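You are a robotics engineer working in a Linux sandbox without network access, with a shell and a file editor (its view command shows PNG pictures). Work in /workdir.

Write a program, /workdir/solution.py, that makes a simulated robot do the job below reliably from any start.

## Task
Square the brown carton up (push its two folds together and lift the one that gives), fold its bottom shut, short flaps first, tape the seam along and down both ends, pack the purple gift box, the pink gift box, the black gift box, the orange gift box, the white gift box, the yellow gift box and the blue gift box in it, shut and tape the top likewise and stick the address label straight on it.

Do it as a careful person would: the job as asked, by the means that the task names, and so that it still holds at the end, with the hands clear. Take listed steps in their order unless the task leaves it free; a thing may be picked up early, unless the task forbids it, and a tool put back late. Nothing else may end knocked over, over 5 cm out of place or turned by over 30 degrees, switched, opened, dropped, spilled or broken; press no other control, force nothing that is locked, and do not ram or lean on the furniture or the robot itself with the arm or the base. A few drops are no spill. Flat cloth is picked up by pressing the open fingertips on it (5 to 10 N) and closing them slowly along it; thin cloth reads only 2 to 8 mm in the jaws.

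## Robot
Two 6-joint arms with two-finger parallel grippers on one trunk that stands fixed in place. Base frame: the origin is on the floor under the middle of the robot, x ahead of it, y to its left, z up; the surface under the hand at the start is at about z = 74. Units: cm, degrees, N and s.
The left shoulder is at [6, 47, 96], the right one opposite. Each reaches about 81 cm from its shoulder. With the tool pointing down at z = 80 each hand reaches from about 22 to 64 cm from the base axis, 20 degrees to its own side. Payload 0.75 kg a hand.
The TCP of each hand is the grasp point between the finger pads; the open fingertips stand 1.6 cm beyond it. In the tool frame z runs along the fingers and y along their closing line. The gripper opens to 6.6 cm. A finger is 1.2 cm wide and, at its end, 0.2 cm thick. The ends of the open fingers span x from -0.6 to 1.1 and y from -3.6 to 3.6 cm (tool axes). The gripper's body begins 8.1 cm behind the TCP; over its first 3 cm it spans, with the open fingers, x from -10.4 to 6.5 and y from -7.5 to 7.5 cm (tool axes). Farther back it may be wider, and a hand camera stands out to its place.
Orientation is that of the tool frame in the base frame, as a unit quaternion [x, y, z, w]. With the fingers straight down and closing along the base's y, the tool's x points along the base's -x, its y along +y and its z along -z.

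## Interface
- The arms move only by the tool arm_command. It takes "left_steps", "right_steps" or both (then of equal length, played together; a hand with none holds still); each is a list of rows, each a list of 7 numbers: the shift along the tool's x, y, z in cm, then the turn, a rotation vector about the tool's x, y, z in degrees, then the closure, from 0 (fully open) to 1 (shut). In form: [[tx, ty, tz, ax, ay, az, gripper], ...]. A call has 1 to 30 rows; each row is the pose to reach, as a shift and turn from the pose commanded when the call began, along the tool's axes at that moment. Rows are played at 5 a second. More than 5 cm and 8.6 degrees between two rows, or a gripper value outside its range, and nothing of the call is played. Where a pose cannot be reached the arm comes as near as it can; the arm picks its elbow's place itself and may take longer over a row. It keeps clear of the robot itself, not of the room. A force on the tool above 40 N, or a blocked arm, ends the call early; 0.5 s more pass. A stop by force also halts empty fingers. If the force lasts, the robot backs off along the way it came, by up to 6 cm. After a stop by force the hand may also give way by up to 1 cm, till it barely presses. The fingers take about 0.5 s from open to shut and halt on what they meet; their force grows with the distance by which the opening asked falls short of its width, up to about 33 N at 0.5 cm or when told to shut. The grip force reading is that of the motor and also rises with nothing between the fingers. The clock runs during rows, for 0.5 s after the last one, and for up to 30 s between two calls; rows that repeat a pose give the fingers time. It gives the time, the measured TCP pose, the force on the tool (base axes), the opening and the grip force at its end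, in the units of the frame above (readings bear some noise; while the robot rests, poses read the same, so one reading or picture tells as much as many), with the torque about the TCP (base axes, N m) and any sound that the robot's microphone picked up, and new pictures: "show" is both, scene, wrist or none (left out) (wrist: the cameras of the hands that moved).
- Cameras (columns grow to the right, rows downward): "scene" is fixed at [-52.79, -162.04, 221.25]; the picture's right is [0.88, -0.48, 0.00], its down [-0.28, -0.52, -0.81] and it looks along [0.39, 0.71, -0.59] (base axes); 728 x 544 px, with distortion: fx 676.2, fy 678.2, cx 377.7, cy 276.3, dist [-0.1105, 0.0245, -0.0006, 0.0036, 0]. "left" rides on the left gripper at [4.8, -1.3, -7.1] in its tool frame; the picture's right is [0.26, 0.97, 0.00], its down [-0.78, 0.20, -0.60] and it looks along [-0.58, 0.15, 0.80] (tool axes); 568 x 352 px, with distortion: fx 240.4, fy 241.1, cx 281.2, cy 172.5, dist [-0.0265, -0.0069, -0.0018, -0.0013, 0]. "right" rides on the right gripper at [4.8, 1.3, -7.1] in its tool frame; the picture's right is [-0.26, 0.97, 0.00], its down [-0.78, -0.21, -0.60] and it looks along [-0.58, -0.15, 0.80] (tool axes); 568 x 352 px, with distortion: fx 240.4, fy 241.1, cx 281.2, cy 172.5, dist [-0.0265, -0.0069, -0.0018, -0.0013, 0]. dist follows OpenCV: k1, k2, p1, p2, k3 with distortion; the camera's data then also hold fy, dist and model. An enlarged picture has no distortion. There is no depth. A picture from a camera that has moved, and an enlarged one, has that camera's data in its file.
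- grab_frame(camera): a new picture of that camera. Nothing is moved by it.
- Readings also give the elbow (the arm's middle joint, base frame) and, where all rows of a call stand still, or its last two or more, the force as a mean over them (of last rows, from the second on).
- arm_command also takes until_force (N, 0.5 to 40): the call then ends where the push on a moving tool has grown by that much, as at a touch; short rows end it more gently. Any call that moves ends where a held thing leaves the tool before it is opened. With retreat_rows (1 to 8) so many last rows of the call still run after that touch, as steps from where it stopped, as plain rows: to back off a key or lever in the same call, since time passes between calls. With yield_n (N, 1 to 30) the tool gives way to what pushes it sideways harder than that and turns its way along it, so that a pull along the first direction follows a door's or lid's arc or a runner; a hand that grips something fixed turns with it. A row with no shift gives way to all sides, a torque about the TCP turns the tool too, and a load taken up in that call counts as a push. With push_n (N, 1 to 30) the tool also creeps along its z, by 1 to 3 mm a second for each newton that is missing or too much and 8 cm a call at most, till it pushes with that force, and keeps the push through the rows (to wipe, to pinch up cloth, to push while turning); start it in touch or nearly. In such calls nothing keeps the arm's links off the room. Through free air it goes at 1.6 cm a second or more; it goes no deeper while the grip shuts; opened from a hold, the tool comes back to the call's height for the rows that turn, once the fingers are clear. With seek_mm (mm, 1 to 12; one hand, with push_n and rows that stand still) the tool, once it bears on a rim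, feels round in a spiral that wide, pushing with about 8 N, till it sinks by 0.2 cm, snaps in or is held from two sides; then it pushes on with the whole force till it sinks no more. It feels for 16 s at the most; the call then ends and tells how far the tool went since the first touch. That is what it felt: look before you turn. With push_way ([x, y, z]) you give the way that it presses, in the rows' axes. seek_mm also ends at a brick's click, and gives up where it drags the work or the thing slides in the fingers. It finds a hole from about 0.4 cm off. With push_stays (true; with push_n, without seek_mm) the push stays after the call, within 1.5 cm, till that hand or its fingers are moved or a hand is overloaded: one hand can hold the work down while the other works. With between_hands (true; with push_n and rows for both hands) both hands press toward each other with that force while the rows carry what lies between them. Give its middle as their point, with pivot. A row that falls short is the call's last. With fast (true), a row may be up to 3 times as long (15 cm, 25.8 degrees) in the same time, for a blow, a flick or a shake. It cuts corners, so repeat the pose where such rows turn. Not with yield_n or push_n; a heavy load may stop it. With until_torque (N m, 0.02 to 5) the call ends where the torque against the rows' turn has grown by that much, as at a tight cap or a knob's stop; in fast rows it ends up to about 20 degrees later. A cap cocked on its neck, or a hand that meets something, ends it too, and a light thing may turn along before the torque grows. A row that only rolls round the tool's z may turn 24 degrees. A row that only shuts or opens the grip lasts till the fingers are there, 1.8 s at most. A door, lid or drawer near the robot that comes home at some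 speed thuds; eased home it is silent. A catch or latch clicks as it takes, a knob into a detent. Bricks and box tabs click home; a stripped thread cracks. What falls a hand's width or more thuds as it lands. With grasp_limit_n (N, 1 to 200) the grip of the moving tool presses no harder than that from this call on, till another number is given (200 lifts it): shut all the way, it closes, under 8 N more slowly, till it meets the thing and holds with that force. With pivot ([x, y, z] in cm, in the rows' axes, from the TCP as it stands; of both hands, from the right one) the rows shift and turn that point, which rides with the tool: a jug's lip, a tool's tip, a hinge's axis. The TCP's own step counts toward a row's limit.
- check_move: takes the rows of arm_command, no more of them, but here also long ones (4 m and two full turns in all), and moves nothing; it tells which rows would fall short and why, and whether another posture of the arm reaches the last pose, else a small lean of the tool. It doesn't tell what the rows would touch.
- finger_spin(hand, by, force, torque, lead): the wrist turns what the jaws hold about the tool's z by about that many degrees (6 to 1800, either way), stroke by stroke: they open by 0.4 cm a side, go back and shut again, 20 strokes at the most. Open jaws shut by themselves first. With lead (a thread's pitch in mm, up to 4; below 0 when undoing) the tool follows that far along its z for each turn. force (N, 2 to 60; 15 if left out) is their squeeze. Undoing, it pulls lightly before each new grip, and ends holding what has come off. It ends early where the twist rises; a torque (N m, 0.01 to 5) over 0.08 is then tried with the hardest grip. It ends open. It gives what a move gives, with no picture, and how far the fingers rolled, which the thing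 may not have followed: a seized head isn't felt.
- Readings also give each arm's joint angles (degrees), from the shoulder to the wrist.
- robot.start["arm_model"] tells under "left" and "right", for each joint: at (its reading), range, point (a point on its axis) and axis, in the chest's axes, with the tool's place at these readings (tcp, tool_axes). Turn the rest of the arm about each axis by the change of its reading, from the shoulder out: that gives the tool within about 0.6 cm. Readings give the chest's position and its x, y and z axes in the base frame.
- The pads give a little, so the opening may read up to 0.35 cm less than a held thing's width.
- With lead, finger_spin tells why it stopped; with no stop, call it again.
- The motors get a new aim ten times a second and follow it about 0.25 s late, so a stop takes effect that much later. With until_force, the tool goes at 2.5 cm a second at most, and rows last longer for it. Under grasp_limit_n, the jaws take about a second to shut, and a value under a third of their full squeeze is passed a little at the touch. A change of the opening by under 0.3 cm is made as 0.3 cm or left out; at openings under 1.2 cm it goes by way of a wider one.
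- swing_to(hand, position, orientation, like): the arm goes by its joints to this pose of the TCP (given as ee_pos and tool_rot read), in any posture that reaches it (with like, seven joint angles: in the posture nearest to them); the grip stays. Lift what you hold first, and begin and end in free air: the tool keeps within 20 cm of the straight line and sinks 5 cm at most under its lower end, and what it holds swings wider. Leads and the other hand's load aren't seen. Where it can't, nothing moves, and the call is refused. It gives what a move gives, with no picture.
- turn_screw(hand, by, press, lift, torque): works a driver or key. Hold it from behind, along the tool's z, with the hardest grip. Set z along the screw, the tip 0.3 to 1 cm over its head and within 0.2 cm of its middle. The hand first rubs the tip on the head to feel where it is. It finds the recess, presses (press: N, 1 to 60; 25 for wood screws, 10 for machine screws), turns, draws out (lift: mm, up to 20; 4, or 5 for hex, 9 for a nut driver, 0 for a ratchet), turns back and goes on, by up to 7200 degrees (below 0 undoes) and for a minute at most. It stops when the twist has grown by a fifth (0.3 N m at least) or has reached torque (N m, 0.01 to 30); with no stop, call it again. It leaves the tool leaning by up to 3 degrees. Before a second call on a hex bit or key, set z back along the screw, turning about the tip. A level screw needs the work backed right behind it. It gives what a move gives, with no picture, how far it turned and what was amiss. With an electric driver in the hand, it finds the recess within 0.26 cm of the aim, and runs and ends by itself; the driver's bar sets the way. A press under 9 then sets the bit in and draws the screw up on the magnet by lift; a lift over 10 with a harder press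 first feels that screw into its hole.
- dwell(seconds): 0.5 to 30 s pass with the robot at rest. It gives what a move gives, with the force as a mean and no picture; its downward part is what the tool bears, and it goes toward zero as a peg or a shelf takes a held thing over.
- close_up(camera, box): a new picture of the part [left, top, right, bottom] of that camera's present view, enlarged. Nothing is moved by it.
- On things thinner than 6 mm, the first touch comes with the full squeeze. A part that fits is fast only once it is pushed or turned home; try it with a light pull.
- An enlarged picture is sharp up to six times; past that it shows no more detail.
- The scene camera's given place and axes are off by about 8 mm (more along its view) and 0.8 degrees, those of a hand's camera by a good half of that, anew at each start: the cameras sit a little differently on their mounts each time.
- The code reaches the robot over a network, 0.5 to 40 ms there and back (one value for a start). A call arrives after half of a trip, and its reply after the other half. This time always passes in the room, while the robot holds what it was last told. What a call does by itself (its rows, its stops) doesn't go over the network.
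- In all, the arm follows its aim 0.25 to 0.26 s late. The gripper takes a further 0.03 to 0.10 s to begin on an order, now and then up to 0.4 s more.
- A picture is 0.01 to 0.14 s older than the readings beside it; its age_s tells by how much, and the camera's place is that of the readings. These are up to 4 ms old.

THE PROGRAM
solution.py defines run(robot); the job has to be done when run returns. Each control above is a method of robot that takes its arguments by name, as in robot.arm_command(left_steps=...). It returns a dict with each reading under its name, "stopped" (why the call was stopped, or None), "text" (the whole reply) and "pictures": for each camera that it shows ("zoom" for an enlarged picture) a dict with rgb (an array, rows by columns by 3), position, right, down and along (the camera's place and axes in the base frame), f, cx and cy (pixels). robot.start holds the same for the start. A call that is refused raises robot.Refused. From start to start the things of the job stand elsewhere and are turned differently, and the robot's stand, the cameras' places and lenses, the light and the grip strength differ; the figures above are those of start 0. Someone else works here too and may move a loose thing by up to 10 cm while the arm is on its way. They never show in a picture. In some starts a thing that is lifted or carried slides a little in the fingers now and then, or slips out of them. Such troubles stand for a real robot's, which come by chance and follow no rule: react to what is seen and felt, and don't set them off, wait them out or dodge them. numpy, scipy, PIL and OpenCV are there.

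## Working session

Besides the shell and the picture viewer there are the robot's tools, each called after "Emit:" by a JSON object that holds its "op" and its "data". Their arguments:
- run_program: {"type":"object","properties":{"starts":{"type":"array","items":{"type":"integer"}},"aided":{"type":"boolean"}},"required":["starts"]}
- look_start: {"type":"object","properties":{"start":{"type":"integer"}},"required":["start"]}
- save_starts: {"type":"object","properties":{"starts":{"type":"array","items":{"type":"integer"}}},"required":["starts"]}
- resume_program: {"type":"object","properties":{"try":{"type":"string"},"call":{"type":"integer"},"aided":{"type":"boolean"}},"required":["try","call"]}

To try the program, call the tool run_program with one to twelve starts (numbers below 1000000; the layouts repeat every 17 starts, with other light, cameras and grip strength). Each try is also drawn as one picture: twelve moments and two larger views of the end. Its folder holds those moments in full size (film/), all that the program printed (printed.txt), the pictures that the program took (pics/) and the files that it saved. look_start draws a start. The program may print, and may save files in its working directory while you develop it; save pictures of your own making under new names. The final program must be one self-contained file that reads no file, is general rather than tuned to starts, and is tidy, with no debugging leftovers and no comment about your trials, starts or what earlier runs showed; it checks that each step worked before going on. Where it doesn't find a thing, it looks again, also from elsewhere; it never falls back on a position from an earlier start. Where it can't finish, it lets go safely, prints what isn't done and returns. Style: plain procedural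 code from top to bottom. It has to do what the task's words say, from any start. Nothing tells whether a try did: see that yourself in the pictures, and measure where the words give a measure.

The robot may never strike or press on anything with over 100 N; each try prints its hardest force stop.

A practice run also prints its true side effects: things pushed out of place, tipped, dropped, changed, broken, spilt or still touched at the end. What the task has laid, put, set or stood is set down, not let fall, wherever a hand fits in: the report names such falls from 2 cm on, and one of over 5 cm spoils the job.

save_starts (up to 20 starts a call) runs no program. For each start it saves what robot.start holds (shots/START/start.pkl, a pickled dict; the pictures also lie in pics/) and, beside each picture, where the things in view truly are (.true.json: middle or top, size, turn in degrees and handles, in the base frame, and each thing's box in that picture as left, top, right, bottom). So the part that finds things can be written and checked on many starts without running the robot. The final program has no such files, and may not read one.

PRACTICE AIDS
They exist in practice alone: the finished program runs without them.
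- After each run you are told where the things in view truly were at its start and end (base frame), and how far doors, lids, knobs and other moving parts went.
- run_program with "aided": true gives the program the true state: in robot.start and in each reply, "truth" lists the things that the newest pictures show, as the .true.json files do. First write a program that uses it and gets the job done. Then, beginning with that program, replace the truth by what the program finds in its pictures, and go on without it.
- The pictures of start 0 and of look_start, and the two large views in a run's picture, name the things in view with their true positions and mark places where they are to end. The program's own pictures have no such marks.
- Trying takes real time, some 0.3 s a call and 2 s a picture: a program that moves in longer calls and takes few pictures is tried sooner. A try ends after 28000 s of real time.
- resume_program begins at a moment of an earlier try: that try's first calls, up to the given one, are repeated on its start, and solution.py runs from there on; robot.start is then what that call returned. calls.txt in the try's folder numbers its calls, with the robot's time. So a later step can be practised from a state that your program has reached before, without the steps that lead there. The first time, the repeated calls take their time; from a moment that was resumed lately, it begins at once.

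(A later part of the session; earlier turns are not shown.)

```bash
cd /workdir; cat src/tape.py src/label.py
```

```text
# ---------------------------------------------------------------- taping

GRIP, NOSE, GUN_WEIGHT = vec(-7.5, -1.72, 0.0), vec(15.3, 0.0, -2.9), 4.5
HANGING = vec(0.8, 1.2, 0.0, 0.0)


def gun_in_tool(droop, x=0.25, z=1.4, roll=0.0, pitch=0.0):
    """The tape gun in the tool's frame: at a droop of 90 degrees it hangs along the fingers."""
    return pose((x, 0, z), rot_y(droop + 180) @ from_rotvec((roll, 0, pitch))) @ pose(-GRIP)


def gun_grip(raised, K):
    """The tool's pose on the tape gun at its home, raised about its nose."""
    return gun_pose(*GUN["home"]) @ pose(NOSE, rot_y(raised)) @ pose(-NOSE) @ inv(K)


def holds_gun():
    return 1.6 < opening("right") < 3.4


def carry_gun(numbers):
    K = gun_in_tool(*numbers)
    balls = np.array([(x, -1.72, 0, 2.2) for x in (-14, -11, -4)] + [(*ROLLER, 2.8), (10.5, -3.5, 0, 2.8)]
                     + [(*(ROLL + 3 * heading(60 * k)), 3.0) for k in range(6)])
    GUN["seat"] = numbers
    STATE["right"].update(held=np.column_stack([apply(K, balls[:, :3]), balls[:, 3]]), load=(apply(K, (2, 0, 0)), 0.6 * GUN_WEIGHT * UP))


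def held_gun():
    """Tells if the tape gun is in the right hand, and notes how it sits there where the cameras show that clearly."""
    if not holds_gun():
        return False
    STATE["right"]["held"] = np.zeros((0, 4))
    T, best = at("right"), (0.3, GUN["seat"])
    views = [look("left"), zoom(apply(T @ gun_in_tool(*GUN["seat"]), ROLL), 22)]
    for change in (0, -8, 8, -17, 17):
        numbers, errors, share = fit_edges(views, lambda x: gun_solids(T @ gun_in_tool(*x)), (GUN["seat"][0] + change, *HANGING),
                                           (8, 0.3, 0.3, 1, 1), (16, 10, 6, 4, 3, 2), others=blocks_but(["gun"]))
        print("gun", numbers.round(1), round(errors[0], 1), round(share, 2)) if change == 0 or (errors[0] < 1.0 and share - abs(change) / 100 > best[0]) else None
        if errors[0] < 1.0:
            best = max(best, (share - abs(change) / 100, numbers), key=lambda item: item[0])
    carry_gun(best[1])
    return True


def lifting_way(slope, droop):
    """The way down to the tape gun's handle, up with it, and over to where it will hang straight down at this droop."""
    G = gun_pose(*PLACES["gun"])
    T = G @ inv(gun_in_tool(slope if G[2, 2] > 0 else 180 - slope))
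    high, hanging = T[:3, 3] + 22.8 * UP + G[:3, 0] * (8, 8, 0), tool_axes(np.cross(G[:3, 1], UP), G[:3, 1] * (1, 1, 0))
    return from_above(T, 8) + [pose(high, T[:3, :3]), pose(high, hanging @ gun_in_tool(droop)[:3, :3].T)]


def gun_at_home():
    place = PLACES["gun"]
    return len(place) == 3 and np.hypot(*(place - GUN["home"])[:2]) < 3.5 and abs(wrap(place[2] - GUN["home"][2])) < 20


def let_gun_swing(droop):
    """Eases the grip, so that the tape gun swings down to this droop; if it falls short, again with the hand turned further.
    Tells if it is still held."""
    for attempt in range(2):
        fingers("right", 1.0, 8, grasp_limit_n=10)
        fingers("right", 1.0, 6, grasp_limit_n=200)
        if not held_gun():
            return False
        short = min(droop + 2 - GUN["seat"][0], 15)
        further = goal("right") @ pose((0, 0, 0), rot_y(-short))
        if attempt or short < 5 or posture("right", further, joints("right"))[1] < 0 or not move(right=further):
            return True
        carry_gun(vec(droop + 2, *HANGING))


def lift_gun(droop):
    """Takes the tape gun by its handle, and lets it swing round in the fingers to this droop. Tells if it hangs there."""
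    fingers("right", 0.2)
    slopes, at_home = (20, 10, 0, 35, -15, 50, -35), gun_at_home()
    merit, number, way, q = rate("right", [lifting_way(slope, droop) for slope in slopes], ["gun"], reach=25, gap=0.8)
    if merit < -1.0:
        raise Trouble("the tape gun is out of reach")
    travel("right", q)
    if len(PLACES["gun"]) == 3 and not still_there("right", "gun", [look("right"), zoom(vec(*PLACES["gun"][:2], TABLE), 20)]):
        GUN["home"] = PLACES["gun"] if at_home and len(PLACES["gun"]) == 3 else GUN["home"]
        return False
    way = lifting_way(slopes[number], droop)
    move(right=[shifted(way[1], 3 * UP), way[1]], cm=1.5)
    fingers("right", 1.0, 5, grasp_limit_n=200)
    STATE["right"]["halted"], GUN["seat"] = way[1], vec(droop + 4, *HANGING)
    del ROOM["gun"], PLACES["gun"]
    if holds_gun() and move(right=way[2:], cm=2.0) and let_gun_swing(droop):
        return True
    put_gun_back()
    return False


def put_gun_back():
    """Stands the tape gun on its nose and lays it down, letting it swing back in the fingers. If it is lost, it is looked for."""
    if held_gun():
        seat, lying = GUN["seat"], lambda slope: vec(slope, *GUN["seat"][1:3], 0, 0)
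        ways = [[gun_grip(raised * t, gun_in_tool(*(t * seat + (1 - t) * lying(slope)))) for t in np.linspace(1, 0, 8)]
                for raised in (70, 60) for slope in (20, 5, 35)]
        STATE["right"]["held"] = np.zeros((0, 4))
        way, q = choose("right", [[shifted(way[0], 5 * UP)] + way for way in ways], gap=0.8)
        carry_gun(seat)
        travel("right", q)
        if holds_gun() and move(right=way[1], cm=1.5):
            STATE["right"]["load"] = None
            move(right=way[2:], cm=1.5)
    kept = holds_gun()
    let_go("right", 0.0, 8.0 * (at("right")[2, 3] < TABLE + 22))
    note("gun", GUN["home"] if kept else vec(*STATE["right"]["halted"][:2, 3], 0))
    find_again("right", "gun", [look("right"), zoom(vec(*PLACES["gun"][:2], TABLE), 22)], fallen=not kept)


def rolling_over_ways(G, fall):
    """The open hand comes down on the handle of the tape gun that stands on its roll, and rolls it over in this direction."""
    foot, ways = vec(*(apply(G, ROLL) + 2.5 * fall)[:2], TABLE), []
    for angle, x, slope, flip in [(a, x, s, f) for a in (70, 55, 42) for x in (1, 3.5, -3) for s in (0, 20, -20, 40, -40) for f in (1, -1)]:
        T = put((0.25, 0, 0.4), apply(G, HANDLE + x * X), tool_axes(turn(G[:3, 2], slope) @ tool_axes(G[:3, 2], -UP)[:, 1], flip * G[:3, 2]))
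        way = [pose(foot + 0.3 * t * UP, turn(np.cross(UP, fall), t * angle)) @ pose(-foot) @ T for t in np.linspace(0, 1, 5)]
        ways.append([T @ pose((0, 0, -8))] + way + [way[-1] @ pose((0, 0, -7))])
    return ways


def lay_gun_over():
    """Lays the tape gun over where it stands on its roll: onto its side plate, unless there is only room on the other side."""
    G, options = gun_pose(*PLACES["gun"]), []
    fingers("right", 0.0)
    for side in (1, -1):
        fall = -side * unit(G[:3, 2] * (1, 1, 0))
        landing = np.array([(*(apply(G, point) + 8.3 * fall)[:2], TABLE + 3, radius) for point, radius in ((ROLL, 5.0), (HANDLE, 3.0), (ROLLER, 2.0))])
        merit, _, way, q = rate("right", rolling_over_ways(G, fall), ["gun"], reach=8, gap=0.5)
        options.append((min(merit, 0.3) + min(ruler(blocks_but(("gun", "table")))(landing).min(), 0) / 8 + 0.1 * side, way, q))
    merit, way, q = max(options, key=lambda option: option[0])
    if merit < -2:
        raise Trouble("the tape gun is out of reach")
    travel("right", q)
    move(right=way[1], cm=1.5)
    fingers("right", 1.0, 5, grasp_limit_n=200)
    move(right=way[2:-1], cm=1.0, degrees=4)
    fingers("right", 0.0)
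    move(right=goal("right") @ pose((0, 0, -7)), cm=0.7)
    find_again("right", "gun", [], fallen=True)


def bring_gun_home():
    """Sees to it that the tape gun lies on its side plate, where it belongs."""
    for attempt in range(6):
        if gun_at_home() or attempt > 2 and len(PLACES["gun"]) == 3:
            return
        if abs(gun_pose(*PLACES["gun"])[2, 2]) < 0.6:
            lay_gun_over()
        elif lift_gun(86):
            put_gun_back()
    raise Trouble("could not lay the tape gun back in its place")


def take_gun():
    for attempt in range(5):
        bring_gun_home()
        if lift_gun(139):
            return
    raise Trouble("could not pick up the tape gun")


def rolling(x, z, slope, y=0.0):
    """The tool's pose that has the roller's axis at this place of the carton, z counted from its top, with the handle ahead."""
    axes = np.column_stack([rot_y(-slope) @ -X, rot_y(-slope) @ UP, Y])
    return carton_now() @ put(ROLLER, (x, y, TOP + z), axes) @ inv(gun_in_tool(*GUN["seat"]))


def roll(*places):
    move(right=[rolling(*place) for place in places], cm=0.7, degrees=4)


def backing_ways():
    """The open left hand stands against the left end wall."""
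    ways = []
    for slope, flip in [(slope, flip) for slope in (35, 25, 45, 15) for flip in (1, -1)]:
        T = carton_now() @ put(TIP, (-HALF[0] - 0.4, 0, TOP - 3), tool_axes(lean(X, slope), flip * Y))
        ways.append([shifted(T, 6 * UP - 2.5 * inward("lefthand")), shifted(T, -1.5 * inward("lefthand")), T])
    return ways


def roller_lag():
    return carton_now()[:3, :3].T @ lag("right", apply(gun_in_tool(*GUN["seat"]), ROLLER))


def sits_well():
    """Looks how the tape gun sits in the fingers now, and tells if it can be worked so."""
    return held_gun() and 124 < GUN["seat"][0] < 160


def bear_on_end(x, z, slope, push, snug):
    """Takes the roller to this place at an end wall, and on inward till the arm lags by `push`. Gives the x that it ends at.
    A level tape gun tips as it pries the jaws wider than `snug`, which the hand makes up for."""
    end = np.sign(x)
    while True:
        tipped = 13 * np.clip(opening("right") - snug, 0, 0.35) * np.cos(np.radians(slope))
        roll((x, z + tipped - np.clip(roller_lag()[2], -0.3, 0.8), slope))
        short = push - end * roller_lag()[0]
        print("   press", round(x, 1), round(z, 1), roller_lag().round(1), opening("right"))
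        if short < 0.15 or opening("right") > snug + 0.27 or abs(x) < (10.5 if end > 0 else 7.0):
            return x
        x -= end * min(short + 0.15, 0.7)


def tape_left_end(push):
    stroke = [rolling(-16, -4.8, 88), rolling(-9.3, -4.8, 88), rolling(-9, 0, 78), rolling(12, 0, 78)]
    set_out("right", [[rolling(x, z, 88)] + stroke for x, z in ((-17.5, -1), (-17, -3), (-16, -4.5))], (*SHELL, "left"))
    if not sits_well():
        return False
    roll((-16, -4.8, 88), (-14, -4.8, 88))
    x, snug = -9.6, opening("right")
    for z in (-4.9, -3.0, -1.2):
        x = bear_on_end(x, z, 88, push, snug)
    roll((x, -0.2, 88), (-12.5, 0.3, 86), (-13, 1.5, 86), (-12.5, 3, 82))
    return sits_well()


def tape_top(first, last):
    """Sets the roller on the seam and runs it along in short runs. Tells if it was felt to bear on the top all the way."""
    landing, depth = np.clip(first, -9.5, 9.5), -0.6
    roll((landing, 3, 78), (landing, depth, 78, -0.9))
    for x in (first, *np.arange(first + 3, last, 5), last):
        if roller_lag()[2] < 0.5 or abs(roller_lag()[0]) > 2.5:
            move(right=shifted(goal("right"), 5 * UP))
            return False
        depth = np.clip(depth + roller_lag()[2] - 1.7, -1.8, 0.4)
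        roll((x - roller_lag()[0], depth, 78, -0.9))
    return True


def tape_holds():
    """Eases both hands off the flaps and looks whether the tape keeps them down; if not, the left hand presses them down again."""
    holding = goal("left")
    move(shifted(at("left"), 2.5 * UP), shifted(goal("right"), 4 * UP))
    glance(look("left"), near=(58, 90), far=(58, 90))
    holds = min(angle_of("near"), angle_of("far")) > 76
    expect(near=90, far=90)
    if not holds:
        move(left=holding, cm=1.0)
    return holds


def stroke_down(slopes, height, push, snug):
    """Runs the roller down the right end wall; if it rides up on the top edge, it is set on again lower down."""
    for start in (height, height - 0.6, height - 1.2):
        roll((15, start, slopes[0]))
        x = bear_on_end(13.0, start, slopes[0], push, snug)
        if roller_lag()[0] > 0.9 and roller_lag()[2] < 1.25:
            break
        roll((15, 1.0, slopes[0]))
    for z, slope in zip((start, -2.9, -4.6, -5.9), np.linspace(*slopes, 4)):
        x = bear_on_end(x, z, slope, push, snug)
    move(right=shifted(goal("right"), 5 * inward("lefthand")), cm=0.7)


def tape_right_end(height, push):
    """Runs the tape down the right end, with the tape gun as level as can be, while the left hand backs the carton."""
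    backing, snug = set_out("left", backing_ways(), SHELL), opening("right")
    move(left=backing[1:], cm=1.0)
    slopes = ((-6, -6), (-5, 0), (-2, 4), (2, 8), (8, 13), (15, 19), (24, 26))
    strokes = [[rolling(18, height + 4, first), rolling(16, height, first), rolling(11, height - 0.5, first), rolling(11, -6.4, last),
                rolling(16, -6.4, last)] for first, last in slopes]
    merit, number, _, q = rate("right", strokes, SHELL, reach=6, gap=1.0)
    if merit < -0.3:
        raise Trouble("the right end of the carton is out of reach")
    travel("right", q)
    print("   slope", slopes[number], merit)
    if sits_well():
        roll((16.5, height, slopes[number][0]))
        stroke_down(slopes[number], height, push, snug)
    move(backing[1::-1], [rolling(20, -4, 35), rolling(25, -3, 70)], cm=1.5)


def tape_seam(height, push):
    """Runs the tape up the left end, along the seam and down the right end. The left hand lets go once the tape holds the flaps."""
    for attempt in range(4):
        take_gun()
        if tape_left_end(push + 0.8):
            glance(look("left"))
            if tape_top(-11.3, -9) and (attempt == 3 or tape_holds()):
                break
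        put_gun_back()
    else:
        raise Trouble("could not set the tape on the seam")
    move(left=shifted(goal("left"), 3 * UP - 12 * inward("far") - 3 * inward("lefthand")))
    STATE["left"]["busy"] = False
    if tape_top(-9, 11.5):
        roll((12, 4, 78))
        CARTON["taped"] = True
        glance(look("left"))
        tape_right_end(height, push)
    put_gun_back()
    bring_gun_home()


def tape_tint(view, spot_):
    """By how much the seam is more orange at this spot than the board beside it."""
    C, tints = carton_now(), []
    for across in ((-1.5, -1.1, -0.7, 0.7, 1.1, 1.5), (-5.5, -5, -4.5, 4.5, 5, 5.5)):
        points = apply(C, [spot_ + y * Y for y in across])
        tints.append(tints_at(view, points[~hidden(points, view["eye"][:3, 3], [block(C, -HALF, HALF)])])[0])
    return (np.median(tints[0], 0) - np.median(tints[1], 0)) @ (1, -0.5, 0) if min(map(len, tints)) > 2 else 0.0


def end_shows_tape(view, end):
    """Tells if this view faces the left (-1) or right (1) end wall, and shows the tape running down it without a gap."""
    edge = vec(end * (HALF[0] + BOARD), 0, TOP)
    if end * unit(apply(inv(carton_now()), view["eye"][:3, 3]) - edge)[0] < 0.42:
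        return False
    tints = [tape_tint(view, edge - z * UP) for z in np.arange(0.8, 5.05, 0.1)]
    return np.median(tints) > 0.11 and min(tints) > 0.42 * np.median(tints)


def untaped():
    """Looks at the seam, and gives those of its parts where no tape is seen."""
    views, spots = inspect(), [vec(x, 0, TOP + 0.1) for x in np.arange(-11, 11.1, 2)]
    checks = dict(left=lambda: any(end_shows_tape(view, -1) for view in views), right=lambda: any(end_shows_tape(view, 1) for view in views),
                  top=lambda: all(any(tape_tint(view, spot_) > 0.12 for view in views) for spot_ in spots))
    for part, hand, x, bearing, tilt in (("left", "left", -12, 0, 50), ("left", "left", -12, 25, 60), ("right", "right", 12, -80, 55),
                                         ("right", "right", 12, -60, 45), ("top", "left", 0, 70, 35), ("top", "right", 0, 50, 40)):
        if not checks[part]():
            views.append(peek(hand, apply(carton_now(), (x, 0, 3)), bearing, tilt, distance=27))
    print("tape", {part: check() for part, check in checks.items()})
    return [part for part, check in checks.items() if not check()]


def tape_shut():
    """Tapes the seam that the left hand holds shut, and again, pressing harder, where any of the tape is missing."""
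    bare = []
    for height, push in ((-0.7, 1.6), (-0.4, 1.8), (-1.0, 2.0), (0.2, 2.2)):
        if bare == ["right"]:
            take_gun()
            tape_right_end(height, push)
            put_gun_back()
            bring_gun_home()
        else:
            if bare:
                fold_long_flaps()
            tape_seam(height, push)
        bare = untaped()
        if not bare:
            return
    raise Trouble("the tape would not stick all along")


# ---------------------------------------------------------------- the label

# Its frame: at the end that the feeder offers, with x along it.
LABEL, NIP, LABEL_Y = vec(11.4, 7.6), 1.5, 3.7
PITCHES = (22, 30, 40)


def label_solids(L, bends):
    """The label in thirds, each bent down from the one before."""
    solids = []
    for bend in bends:
        L = L @ pose((0, 0, 0), rot_y(bend))
        solids.append(block(L, (0, -LABEL[1] / 2, 0), (LABEL[0] / 3, LABEL[1] / 2, 0.02)))
        L = L @ pose((LABEL[0] / 3, 0, 0))
    return solids


def label_grip(pitch, slant, flip, slid=np.eye(4)):
    """The tool's pose on the label, which it bends down by `pitch` without twisting it."""
    return pose(NIP * X, rot_y(pitch)) @ inv(slid) @ put(TIP, (0, 0, 0), tool_axes(heading(slant), flip * UP))


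def unprinted(view, point):
    """The view without the dark print of a label at this point."""
    kernel = cv2.getStructuringElement(cv2.MORPH_ELLIPSE, (2 * int(0.45 * scale_at(view, point)) + 1,) * 2)
    return dict(view, tone=cv2.morphologyEx(view["tone"], cv2.MORPH_CLOSE, kernel))


def offered_label(pulled=0.0, aside=0.0, yaw=0.0, bend=0.0):
    """The label on the feeder, drawn out so far: its solids, and its frame."""
    far = flat_pose(*PLACES["feeder"]) @ pose((aside, 3.1 - pulled, 7.5), rot_z(yaw - 90))
    solids = label_solids(far, (0, bend * np.clip(pulled / 3.8, 0, 1), bend))
    return solids, pose(solids[-1][0, 1:3].mean(0), far[:3, :3] @ rot_z(180))


def find_label():
    """Looks how far the label has come out of the feeder."""
    point, views = apply(offered_label()[1], (2, 0, 0)), []
    for bearing, tilt in ((0, 20), (50, 40), (-50, 40)):
        views += [peek("left", point, bearing, tilt, distance=24), zoom(point, 14)]
        fits = [fit_edges(views, lambda x: offered_label(*x)[0], (pulled, 0, 0, bend), (1, 0.7, 5, 8), (16, 10, 6, 4, 3, 2))
                for pulled in np.arange(0, 7, 1.5) for bend in (3, 20)]
        numbers, _, share = max(fits, key=lambda fit: fit[2])
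        print("offered", numbers.round(1), round(share, 2))
        if share > 0.4:
            return numbers
    raise Trouble("the label is lost")


def peeling_way(G, lie):
    L = offered_label(*lie)[1]
    back = shifted(L @ G, -4 * unit((L @ G)[:3, 2] * (1, 1, 0)))
    return [shifted(back, 5 * UP), back, L @ G] + [L @ pose((x, 0, z)) @ G for x, z in ((min(lie[0] - 6, -1), 1), (lie[0] - 10.5, 4), (lie[0] - 9, 12))]


def laying_way(G):
    """The label's far end lands first, and the fingers come down on an arc about it."""
    reach = LABEL[0] - NIP
    places = [vec(LABEL[0] / 2 - NIP - reach * np.cos(angle), LABEL_Y, TOP + reach * np.sin(angle)) for angle in np.radians((42, 32, 24, 16, 9, 5))]
    return [carton_now() @ pose(place) @ G for place in [places[0] + 3 * UP] + places]


def carry_label(way, cm):
    """A label that bends may stop the move as if it were lost, so the hand goes on."""
    for T in way:
        if not move(left=T, cm=cm):
            move(left=T, cm=cm)


def held_label(slant, flip):
    """How the label has slid and turned in the left fingers, as the cameras show it; None if they hold none."""
    nip = at("left") @ inv(label_grip(0, slant, flip)) @ pose(NIP * X)
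    slid = lambda x: pose((x[0], x[1], 0), rot_z(x[2]))
    model = lambda x: label_solids(nip @ slid(x) @ pose((-NIP, 0, x[5]), rot_x(x[6])), (x[3], x[4], x[4] / 2))
    starts = [(out, 0, yaw, droop, 12, 0, 0) for yaw in (0, -12, 12, -25, 25, -38, 38) for out, droop in ((0, 0), (1.1, 0), (1.1, 25))]
    middle, views = apply(nip, (4.2, 0, -1)), []
    for count, (bearing, tilt) in enumerate(((0, 25), (-45, 40), (40, 45))):
        views += [unprinted(view, middle) for view in (peek("right", middle, bearing, tilt, distance=24), zoom(middle, 14))]
        if count:
            fits = [fit_edges(views, model, start, (0.7, 0.7, 7, 5, 8, 0.4, 4), (16, 10, 6, 4, 3, 2)) for start in starts]
            numbers, _, share = max(fits, key=lambda fit: fit[2] - abs(fit[0][2]) / 600)
            print("label", numbers.round(1), round(share, 2))
            if share > 0.38 - 0.06 * (count - 1):
                return slid(numbers[:3] * (1, 1, abs(numbers[2]) > 2.5))
    return None


def laying_ways(slant, flip, slid=np.eye(4)):
    return [laying_way(label_grip(pitch, slant, flip, slid)) for pitch in PITCHES]


def take_label():
    """Peels the label off the feeder and brings it over the carton. Gives the left hand's ways to lay it straight."""
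    holds, lie = [(slant, flip) for slant in (0, -20, 20, -35, 35, -50, 50) for flip in (1, -1)], np.zeros(4)
    for attempt in range(6):
        fingers("left", 0.6)
        stand_aside("right", carton_now()[None, :3, 3])
        styles = [(pitch, *hold) for hold in holds if rate("left", laying_ways(*hold), SHELL)[0] > 0.3 for pitch in PITCHES]
        merit, number, _, q = rate("left", [peeling_way(label_grip(*style), lie) for style in styles], ["feeder"], reach=8, gap=1.0)
        if merit < -0.3:
            break
        G, hold = label_grip(*styles[number]), styles[number][1:]
        print("style", styles[number], round(merit, 2))
        travel("left", q)
        if not (lie.any() or still_there("left", "feeder", [look("left"), zoom(vec(*PLACES["feeder"][:2], TABLE + 6), 14)])):
            continue
        way = peeling_way(G, lie)
        move(left=way[1])
        move(left=way[2], cm=1.0)
        fingers("left", 1.0, 5, grasp_limit_n=200)
        carry_label(way[3:], 1.2)
        STATE["left"]["held"] = np.array([(*apply(inv(label_grip(0, *hold)), (x, y, -0.15 * x)), 2.0) for x in (4, 9) for y in (-2.5, 2.5)])
        set_out("left", laying_ways(*hold), SHELL)
        STATE["left"]["held"] = np.zeros((0, 4))
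        slid = held_label(*hold)
        if slid is not None:
            return laying_ways(*hold, slid)
        lie = find_label()
    raise Trouble("could not peel the label off")


def dab(axes, x, y, depth=0.8):
    """The way of the shut right hand onto a place of the label."""
    return [carton_now() @ put(TIP, (x, LABEL_Y + y, TOP + z), axes) for z in (3, 1, -depth)]


def press_label(axes, places):
    for x, y in places:
        way = dab(axes, x, y)
        move(right=way[:2])
        move(right=way[2], cm=0.7, hold=2)
        move(right=way[0])


def label_lies():
    """Looks whether the label lies flat and straight on the carton's top."""
    views = inspect()
    C = carton_now() @ pose((0, LABEL_Y, TOP + 0.05), rot_z(180))
    model = lambda x: label_solids(C @ pose((x[0], x[1], 0), rot_z(x[2])) @ pose((-LABEL[0] / 2, 0, 0)), (0, 0, -x[3]))
    views = [unprinted(view, C[:3, 3]) for view in views + [peek("left", C[:3, 3], 40, 45, distance=22)]]
    fits = [fit_edges(views, model, (x, y, yaw, 0), (1, 1, 5, 10), (12, 8, 5, 3, 2)) for x, y, _ in disc(1.5, 1.5) for yaw in (0, -15, 15)]
    numbers, _, share = max(fits, key=lambda fit: fit[2])
    print("lies", numbers.round(1), round(share, 2))
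    return share > 0.27 and abs(numbers[2]) < 10 and numbers[3] < 11


def stick_label():
    """Lays the label on the far half of the top, has the right hand keep it there while the left lets go, and presses it on."""
    ways = take_label()
    stand_aside("right", carton_now()[None, :3, 3])
    carry_label(set_out("left", ways, SHELL)[1:], 0.7)
    fingers("right", 1.0)
    options = [tool_axes(lean(unit(Y - 0.4 * X), slope), flip * X) for slope in (25, 35, 45) for flip in (1, -1)]
    ways = [[shifted(dab(axes, 3.8, 0)[0], 3 * UP)] + dab(axes, 3.8, 2.6) + dab(axes, 0, 0) for axes in options]
    axes = carton_now()[:3, :3].T @ set_out("right", ways, SHELL)[0][:3, :3]
    press_label(axes, [(3.8, 0)])
    move(right=dab(axes, 0, 0), cm=0.8)
    fingers("left", 0.85)
    move(left=[shifted(goal("left"), rise * UP - back * inward("lefthand")) for back, rise in ((3.5, 0.7), (12, 9))], cm=1.0)
    move(right=dab(axes, 0, 0)[0])
    for attempt in range(2):
        press_label(axes, [(x, y) for x in (-3.8, 0, 3.8) for y in (0, -2.6, 2.6)])
        move(right=shifted(goal("right"), 6 * UP))
        if label_lies():
            return
        set_out("right", [dab(axes, 0, 0)[:1]])
    raise Trouble("the label does not lie flat and straight")
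```

```bash
cd /workdir; cat src/main.py src/dev.py src/pack.py; cat odd.sh sum.sh
```

```text
# ---------------------------------------------------------------- the job

STEPS = (("find the things", survey), ("make room for the carton", lay_ready), ("square the carton up", square),
         ("stand it up", stand_up), ("fold its short bottom flaps", crease_short_flaps), ("fold its long bottom flaps", fold_long_flaps),
         ("tape its bottom", tape_shut), ("turn it over", tip_over), ("stand it on its bottom", stand_up),
         ("pack the gift boxes", pack_all), ("shut its top", fold_top_flaps), ("tape its top", tape_shut),
         ("stick the label on", stick_label))


def put_down(hand):
    """Sets down what the hand still holds, and opens it."""
    if hand == "right" and "gun" not in PLACES and "home" in GUN:
        return put_gun_back()
    if STATE[hand]["gift"]:
        name, K = STATE[hand]["gift"]
        PLACES[name] = vec(*at(hand)[:2, 3], 0)
        spot_ = free_spots(hand, name, [])[0]
        set_gift(hand, name, K, flat_pose(*spot_[:2], bearing_of(spot_ - SHOULDER[hand])), ways_down)
    let_go(hand, min(STATE[hand]["grip"], 0.5), 6.0 * (at(hand)[2, 3] < TABLE + 22))


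def clear_away():
    """Leaves both hands empty and away from the work."""
    for hand in HANDS:
        for action in (put_down, lambda hand: stand_aside(hand, workplace()[None] * (1, 1, 0) + TABLE * UP)):
            try:
                action(hand)
            except (Trouble, STATE["robot"].Refused) as trouble:
                print("While clearing the %s hand: %s" % (hand, trouble))


def run(robot):
    begin(robot)
    mount_cameras()
    furnish()
    for done, (_, step) in enumerate(STEPS):
        try:
            step()
        except (Trouble, robot.Refused) as trouble:
            print("Stopped: %s. Not done: %s." % (trouble, "; ".join(words for words, _ in STEPS[done:])))
            break
    clear_away()


import pickle, os, glob, copy
from PIL import Image
np.set_printoptions(precision=2, suppress=True, linewidth=200)
DEV = dict(n=0, log=[])
_call = call

def call(name, **arguments):
    reply = _call(name, **arguments)
    DEV["n"] += 1
    if reply.get("stopped") and name != "arm_command": print(DEV["n"], name, "stopped", reply["stopped"])
    if reply.get("truth"): DEV["truth"] = reply["truth"]
    return reply

_move = move
def move(*a, **k):
    ok = _move(*a, **k)
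    r = STATE["reply"]
    for h in HANDS:
        if k.get(h) is not None and ok:
            s = STATE[h]
            DEV["log"].append((h, s["q"], posture(h, s["aim"], s["q"])[0], posture(h, at(h), s["q"])[0], s["slack"], r[h + "_wrist_force"], r[h + "_ft_torque"], DEV["n"], s["load"]))
    return ok

def show(h, tag=""):
    r = STATE["reply"]; T = at(h); A = goal(h)
    print(DEV["n"], tag, h[0], "pos", T[:3, 3].round(1), "lag", lag(h).round(1), "rot", rotvec(T[:3, :3] @ A[:3, :3].T).round(1), "F", np.round(r[h + "_wrist_force"]), "w", r[h + "_grip_width"], "q", joints(h).round().astype(int))

def dproject(p, X):
    d = np.atleast_2d(X) - p["position"]
    z = d @ p["along"]
    x, y = d @ p["right"] / z, d @ p["down"] / z
    return np.column_stack([p["cx"] + p["f"] * x, p["cy"] + p.get("fy", p["f"]) * y])

def snap(cam, name=None, box=None):
    r = call("grab_frame", camera=cam) if box is None else call("close_up", camera=cam, box=[int(b) for b in box])
    p = next(iter(r["pictures"].values()))
    name = "%s%03d" % (name or cam[0], DEV["n"])
    Image.fromarray(p["rgb"]).save(name + ".png")
    pickle.dump(p | {"truth": r.get("truth"), "tools": {h: at(h) for h in HANDS}, "q": {h: motor_angles(h) for h in HANDS}, "w": {h: opening(h) for h in HANDS}, "slack": {h: STATE[h]["slack"] for h in HANDS}}, open(name + ".pkl", "wb"))
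    return p

def dzoom(X, radius=25):
    p = DEV.get("scene") or STATE["robot"].start["pictures"]["scene"]
    u, v = dproject(p, X)[0]
    r = radius * p["f"] / np.linalg.norm(X - p["position"])
    return snap("scene", "z", [max(0, u - r * 1.33), max(0, v - r), min(727, u + r * 1.33), min(543, v + r)])

def things():
    t = DEV.get("truth") or STATE["robot"].start["truth"]
    return t["things"] if isinstance(t, dict) else t

def truth(name):
    return next((x for x in things() if x["name"] == name), None)

def angles(X=None, radius=25):
    snap("scene") if X is None else dzoom(np.asarray(X, float), radius)
    short = lambda s: "".join(w[0] for w in s.replace("brown carton", "").replace("bottom", "B").replace("top", "T").replace("flap", "").replace("wall", "W").replace("red tape", "").split()) or "C"
    print("   ", DEV["n"], "; ".join("%s %s" % (short(x["name"]), "%d" % x["now"] if "now" in x else (x.get("centre", x.get("top")), x.get("yaw"), x.get("tilt"))) for x in sorted(things(), key=lambda x: x["name"]) if "carton" in x["name"] or "tape" in x["name"]))

_view_of = view_of
def view_of(picture, hand=None):
    v = _view_of(picture, hand)
    name = "%s%03d" % (hand[0] if hand else "S" if "dist" in picture and np.any(picture["dist"]) else "z", DEV["n"])
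    if "robot" in STATE and DEV.get("save", True):
        pickle.dump(picture | {"truth": DEV.get("truth"), "q": {h: motor_angles(h) for h in HANDS}, "w": {h: opening(h) for h in HANDS}, "cal": calib()}, open(name + ".pkl", "wb"))
        Image.fromarray(picture["rgb"]).save(name + ".png")
    v["file"] = name
    return v

def calib():
    return copy.deepcopy(dict(mount=MOUNT, shoulder=SHOULDER, offsets={h: STATE[h]["offsets"] for h in HANDS}, places=PLACES, room=ROOM, carton=CARTON, gun=GUN, held={h: STATE[h]["held"] for h in HANDS}))

def versus():
    """Found places against the truth."""
    T = {t["name"]: t for t in things()}; out = []
    for n, p in PLACES.items():
        t = next((t for k, t in T.items() if "yaw" in t and "centre" in t and (k == "brown carton" if n == "carton" else n + " gift" in k if n in GIFTS else k.endswith(n))), None)
        if t: out.append("%s %.1f %.1f %.0f" % (n[:3], p[0] - t["centre"][0], p[1] - t["centre"][1], wrap(p[2] - t["yaw"], 90 if n in GIFTS else 360)))
    print("   vs truth:", "; ".join(out))

def checkpoint(**extra):
    keep = {k: v for k, v in STATE.items() if k != "robot"}
    keep["reply"] = {k: v for k, v in keep["reply"].items() if k != "pictures"}
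    pickle.dump(dict(state=keep, n=DEV["n"], truth=DEV.get("truth"), scene=DEV.get("scene") or STATE["robot"].start["pictures"]["scene"], extra=extra, cal=calib()), open("ck%d.pkl" % DEV["n"], "wb"))
    print("CHECKPOINT", DEV["n"])

def resume(robot, run, n):
    c = pickle.load(open("/workdir/runs/%03d_start%s/ck%d.pkl" % (run, DEV.get("start") or os.getcwd().split("start")[-1], n), "rb"))
    if "state" in c: STATE.update(c["state"])
    else:
        STATE["reply"] = c["last"]
        for h in HANDS: STATE[h] = dict(q=c["q"][h], grip=c["grip"][h], load=None, slack=c["slack"][h], goal=c["goal"][h], aim=c["aim"][h])
    STATE["robot"] = robot
    for h in HANDS: STATE[h].setdefault("busy", False); STATE[h].setdefault("gift", None)
    if "cal" in c:
        for d, k in ((MOUNT, "mount"), (SHOULDER, "shoulder"), (PLACES, "places"), (ROOM, "room"), (CARTON, "carton"), (GUN, "gun")): d.update(c["cal"].get(k, {}))
    DEV.update(n=c["n"], scene=c["scene"], truth=c.get("truth"))
    return c["extra"]

def run(robot):
    try:
        trial(robot)
    except (Trouble, robot.Refused) as e:
        import traceback; print("TROUBLE", DEV["n"], e, [f.name for f in traceback.extract_tb(e.__traceback__)][2:]); checkpoint(); snap("scene"); clear_away()
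    pickle.dump(DEV["log"], open("log.pkl", "wb"))
    print(" " * 2500)

def state(tag=""):
    """The carton as believed, against the truth."""
    print(tag, "believed", CARTON["numbers"].round(1))
    angles(carton_now()[:3, 3], 28)

def start_or_resume(robot, run=None, n=None):
    if run: return resume(robot, run, n)
    begin(robot); mount_cameras(); furnish()
    STATE["scene"] = view_of(robot.start["pictures"]["scene"])
    survey(); GUN['home'] = PLACES['gun']; checkpoint()

if False:
    _roll = roll
    def roll(*places):
        for p in (places if DEV.get("slow") else [None]):
            _roll(*([p] if p else places)); C = inv(carton_now()); K0 = gun_in_tool(*GUN["seat"])
            print("  ", DEV["n"], "cmd", np.round(p or places[-1], 1), "read", (apply(C @ at("right") @ K0, ROLLER) - TOP * UP).round(1), "w", opening("right"), "left lag", (C[:3, :3] @ lag("left")).round(1))

def gifts_truth(names=GIFTS):
    C = inv(carton_now()); out = []
    for n in names:
        t = truth(n + " gift box")
        if t: out.append("%s %s y%d t%d" % (n[:3], apply(C, t["centre"]).round(1), wrap(t["yaw"] - CARTON["numbers"][2], 90), t.get("tilt", 0)))
    t = truth("brown carton inside")
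    print("   in C:", "; ".join(out), t and (apply(C, t["top"]).round(1), t["yaw"]))


NAMES = "lay_ready square stand_up crease_short_flaps fold_long_flaps tape_shut tip_over stand_up pack_all fold_top_flaps tape_shut stick_label".split()
def whole(robot, run=None, n=None, last=99):
    first = (start_or_resume(robot, run, n) or {}).get("step", 0)
    if not run and robot.start.get('truth'): versus()
    for k, step in list(enumerate(NAMES))[first:last]:
        DEV["step"] = step
        globals()[step]()
        print("==", k, step, "t=%d" % STATE["reply"]["time_s"], end=" "); checkpoint(step=k + 1)
    if last == 99: clear_away()
    print("ALL DONE")


# ---------------------------------------------------------------- packing

# Places in the carton, and the layer. They leave room for the right short flap to swing down.
BERTHS = ((-4.6, 3.2, 0), (-4.6, -3.2, 0), (2.0, 3.2, 0), (2.0, -3.2, 0), (-5.5, 3.2, 1), (-5.5, -3.2, 1), (-0.2, 0.0, 1))
FLOOR = 3 * BOARD - HALF[2]


def splay_ways(flap):
    """A shut hand bends a long flap outward from inside."""
    ways = []
    for slope, slant, flip in [(slope, slant, flip) for slope in (8, 14) for slant in (0, 0.2, 0.35) for flip in (1, -1)]:
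        axes = tool_axes(lean(inward(flap), slope) + slant * inward("lefthand"), flip * inward("lefthand"))
        way = [put(TIP, place, axes) for place in on_flap(flap, np.linspace(22, -85, 12), 6.5, -3.0, -1)]
        ways.append([shifted(way[0], 5 * UP)] + way + [shifted(way[-1], 13 * UP)])
    return ways


def splay_long_flaps():
    """Bends both long flaps outward at once, to make room for the hands."""
    for hand in HANDS:
        fingers(hand, 1.0)
    left, right = set_out_both(dict(left=splay_ways("far"), right=splay_ways("near")), ("walls", "near", "far"), gap=0.8)
    move(left[1:-1], right[1:-1], cm=1.0)
    call("dwell", seconds=4)
    move(left[-1], right[-1])
    expect(near=-42, far=-42)
    inspect(near=(-70, 10), far=(-70, 10))


def ways_in(hand, B):
    """A gift box's ways from over the open carton to B. It leans toward the shoulder, and slides to the left at the last."""
    C = carton_now()
    axis, beside = np.cross(UP, SHOULDER[hand] - C[:3, 3]), B[:3, 3] + 1.5 * C[:3, 0]
    places = [C[:3, 3] + 14.5 * UP, vec(*(0.6 * beside + 0.4 * C[:3, 3])[:2], C[2, 3] + 6), beside + 4.8 * UP, beside + UP, B[:3, 3] + UP]
    return [[pose(place + 0.05 * tilt * UP, turn(axis, tilt) @ B[:3, :3]) for place, tilt in zip(places, (last + more, last + more / 3, last + more / 5, last, last))]
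            for last in (0, 4, 8, 12) for more in (10, 22)]


def berth_pose(name):
    x, y, layer = BERTHS[GIFTS.index(name)]
    return carton_now() @ pose((x, y, FLOOR + layer * GIFT[2]))


def packing_grip(name):
    """The hand and the slope that suit both the gift box's place and its berth best, after their merit."""
    hand = hand_for(name)
    fingers(hand, 0.2)
    stand_aside(other(hand), carton_now()[None, :3, 3])
    setting = lambda slope: rate(hand, setting_ways(hand, inv(gift_grip(slope, 0)), berth_pose(name), ways_in), reach=8, gap=0.8)[0]
    merits = [(min(rate(hand, grasp_ways(name, slope), [name], gap=0.8)[0], 0.5) + min(setting(slope), 0.3) - abs(slope) / 300, hand, slope) for slope in SLOPES[:5]]
    return max(merits)


def lies_in(hand, name):
    """Notes how the carton has shifted, and tells if the gift box shows in its berth; if not, it is looked for on the table."""
    for bearing, tilt in ((0, 5), (60, 20), (-60, 20)):
        views = glance(peek(hand, berth_pose(name)[:3, 3], bearing, tilt, distance=34))
        B = berth_pose(name)
        model = lambda x: gift_at(shifted(B, x[:3]) @ pose((0, 0, 0), rot_z(x[3])))
        numbers, _, share = max((fit_edges(views, model, (*shift, 0), (1, 1, 0.5, 8), (12, 8, 5, 3), others=blocks_but([name])) for shift in disc(1.5, 1.5)),
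                                key=lambda fit: fit[2])
        print("packed", name, numbers.round(1), round(share, 2))
        if share > 0.35:
            ROOM.update({gift: gift_at(berth_pose(gift)) for gift in GIFTS if gift not in PLACES})
            return True
    PLACES[name] = vec(*B[:2, 3], 0)
    find_again(hand, name, [], fallen=True)
    return False


def pack(name):
    for attempt in range(7):
        merit, hand, slope = packing_grip(name) if len(PLACES[name]) == 3 else (-1, None, None)
        if merit < 0:
            move_aside(name, [])
            merit, hand, slope = packing_grip(name)
        K = take_gift(hand, name, slope)
        if K is not None and set_gift(hand, name, K, berth_pose(name), ways_in) and lies_in(hand, name):
            return
    raise Trouble("could not pack the %s" % title(name))


def pack_all():
    splay_long_flaps()
    for name in GIFTS:
        pack(name)
    for name in GIFTS:
        del ROOM[name]
    inspect()
#!/bin/bash
# usage: odd.sh RUN : one line a start, with whatever was out of the ordinary
for d in /workdir/runs/$(printf %03d $1)_start*; do f=$d/printed.txt
echo "$(basename $d): $(grep -c 'ALL DONE' $f) done; t=$(grep '^==' $f | tail -1 | sed 's/.*t=//; s/ .*//'); gun $(grep -c '^gun' $f) tape $(grep -c '^tape' $f) insp $(grep -c '^inspect' $f) gl $(grep -c '^glance' $f) pk $(grep -c '^packed' $f) | $(grep '^lies' $f | sed 's/  */ /g' | tr '\n' ' ') $(grep -E '^(stopped|LOST|While|TROUBLE|Traceback)' $f | grep -v 'changed by as much' | sed 's/stopped: stopped//; s/(the readings.*//; s/; the commanded.*//' | cut -c1-170 | tr '\n' ';')"
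done
#!/bin/bash
# usage: sum.sh RUN [lines] [width]: the tail of each start's print-out
for d in /workdir/runs/$(printf %03d $1)_start*; do echo "--- $(basename $d)"; grep -v '^ *$' $d/printed.txt | sed 's/np.float64//g; s/  */ /g; s/CHECKPOINT /ck/' | tail -${2:-4} | cut -c1-${3:-200}; done
```

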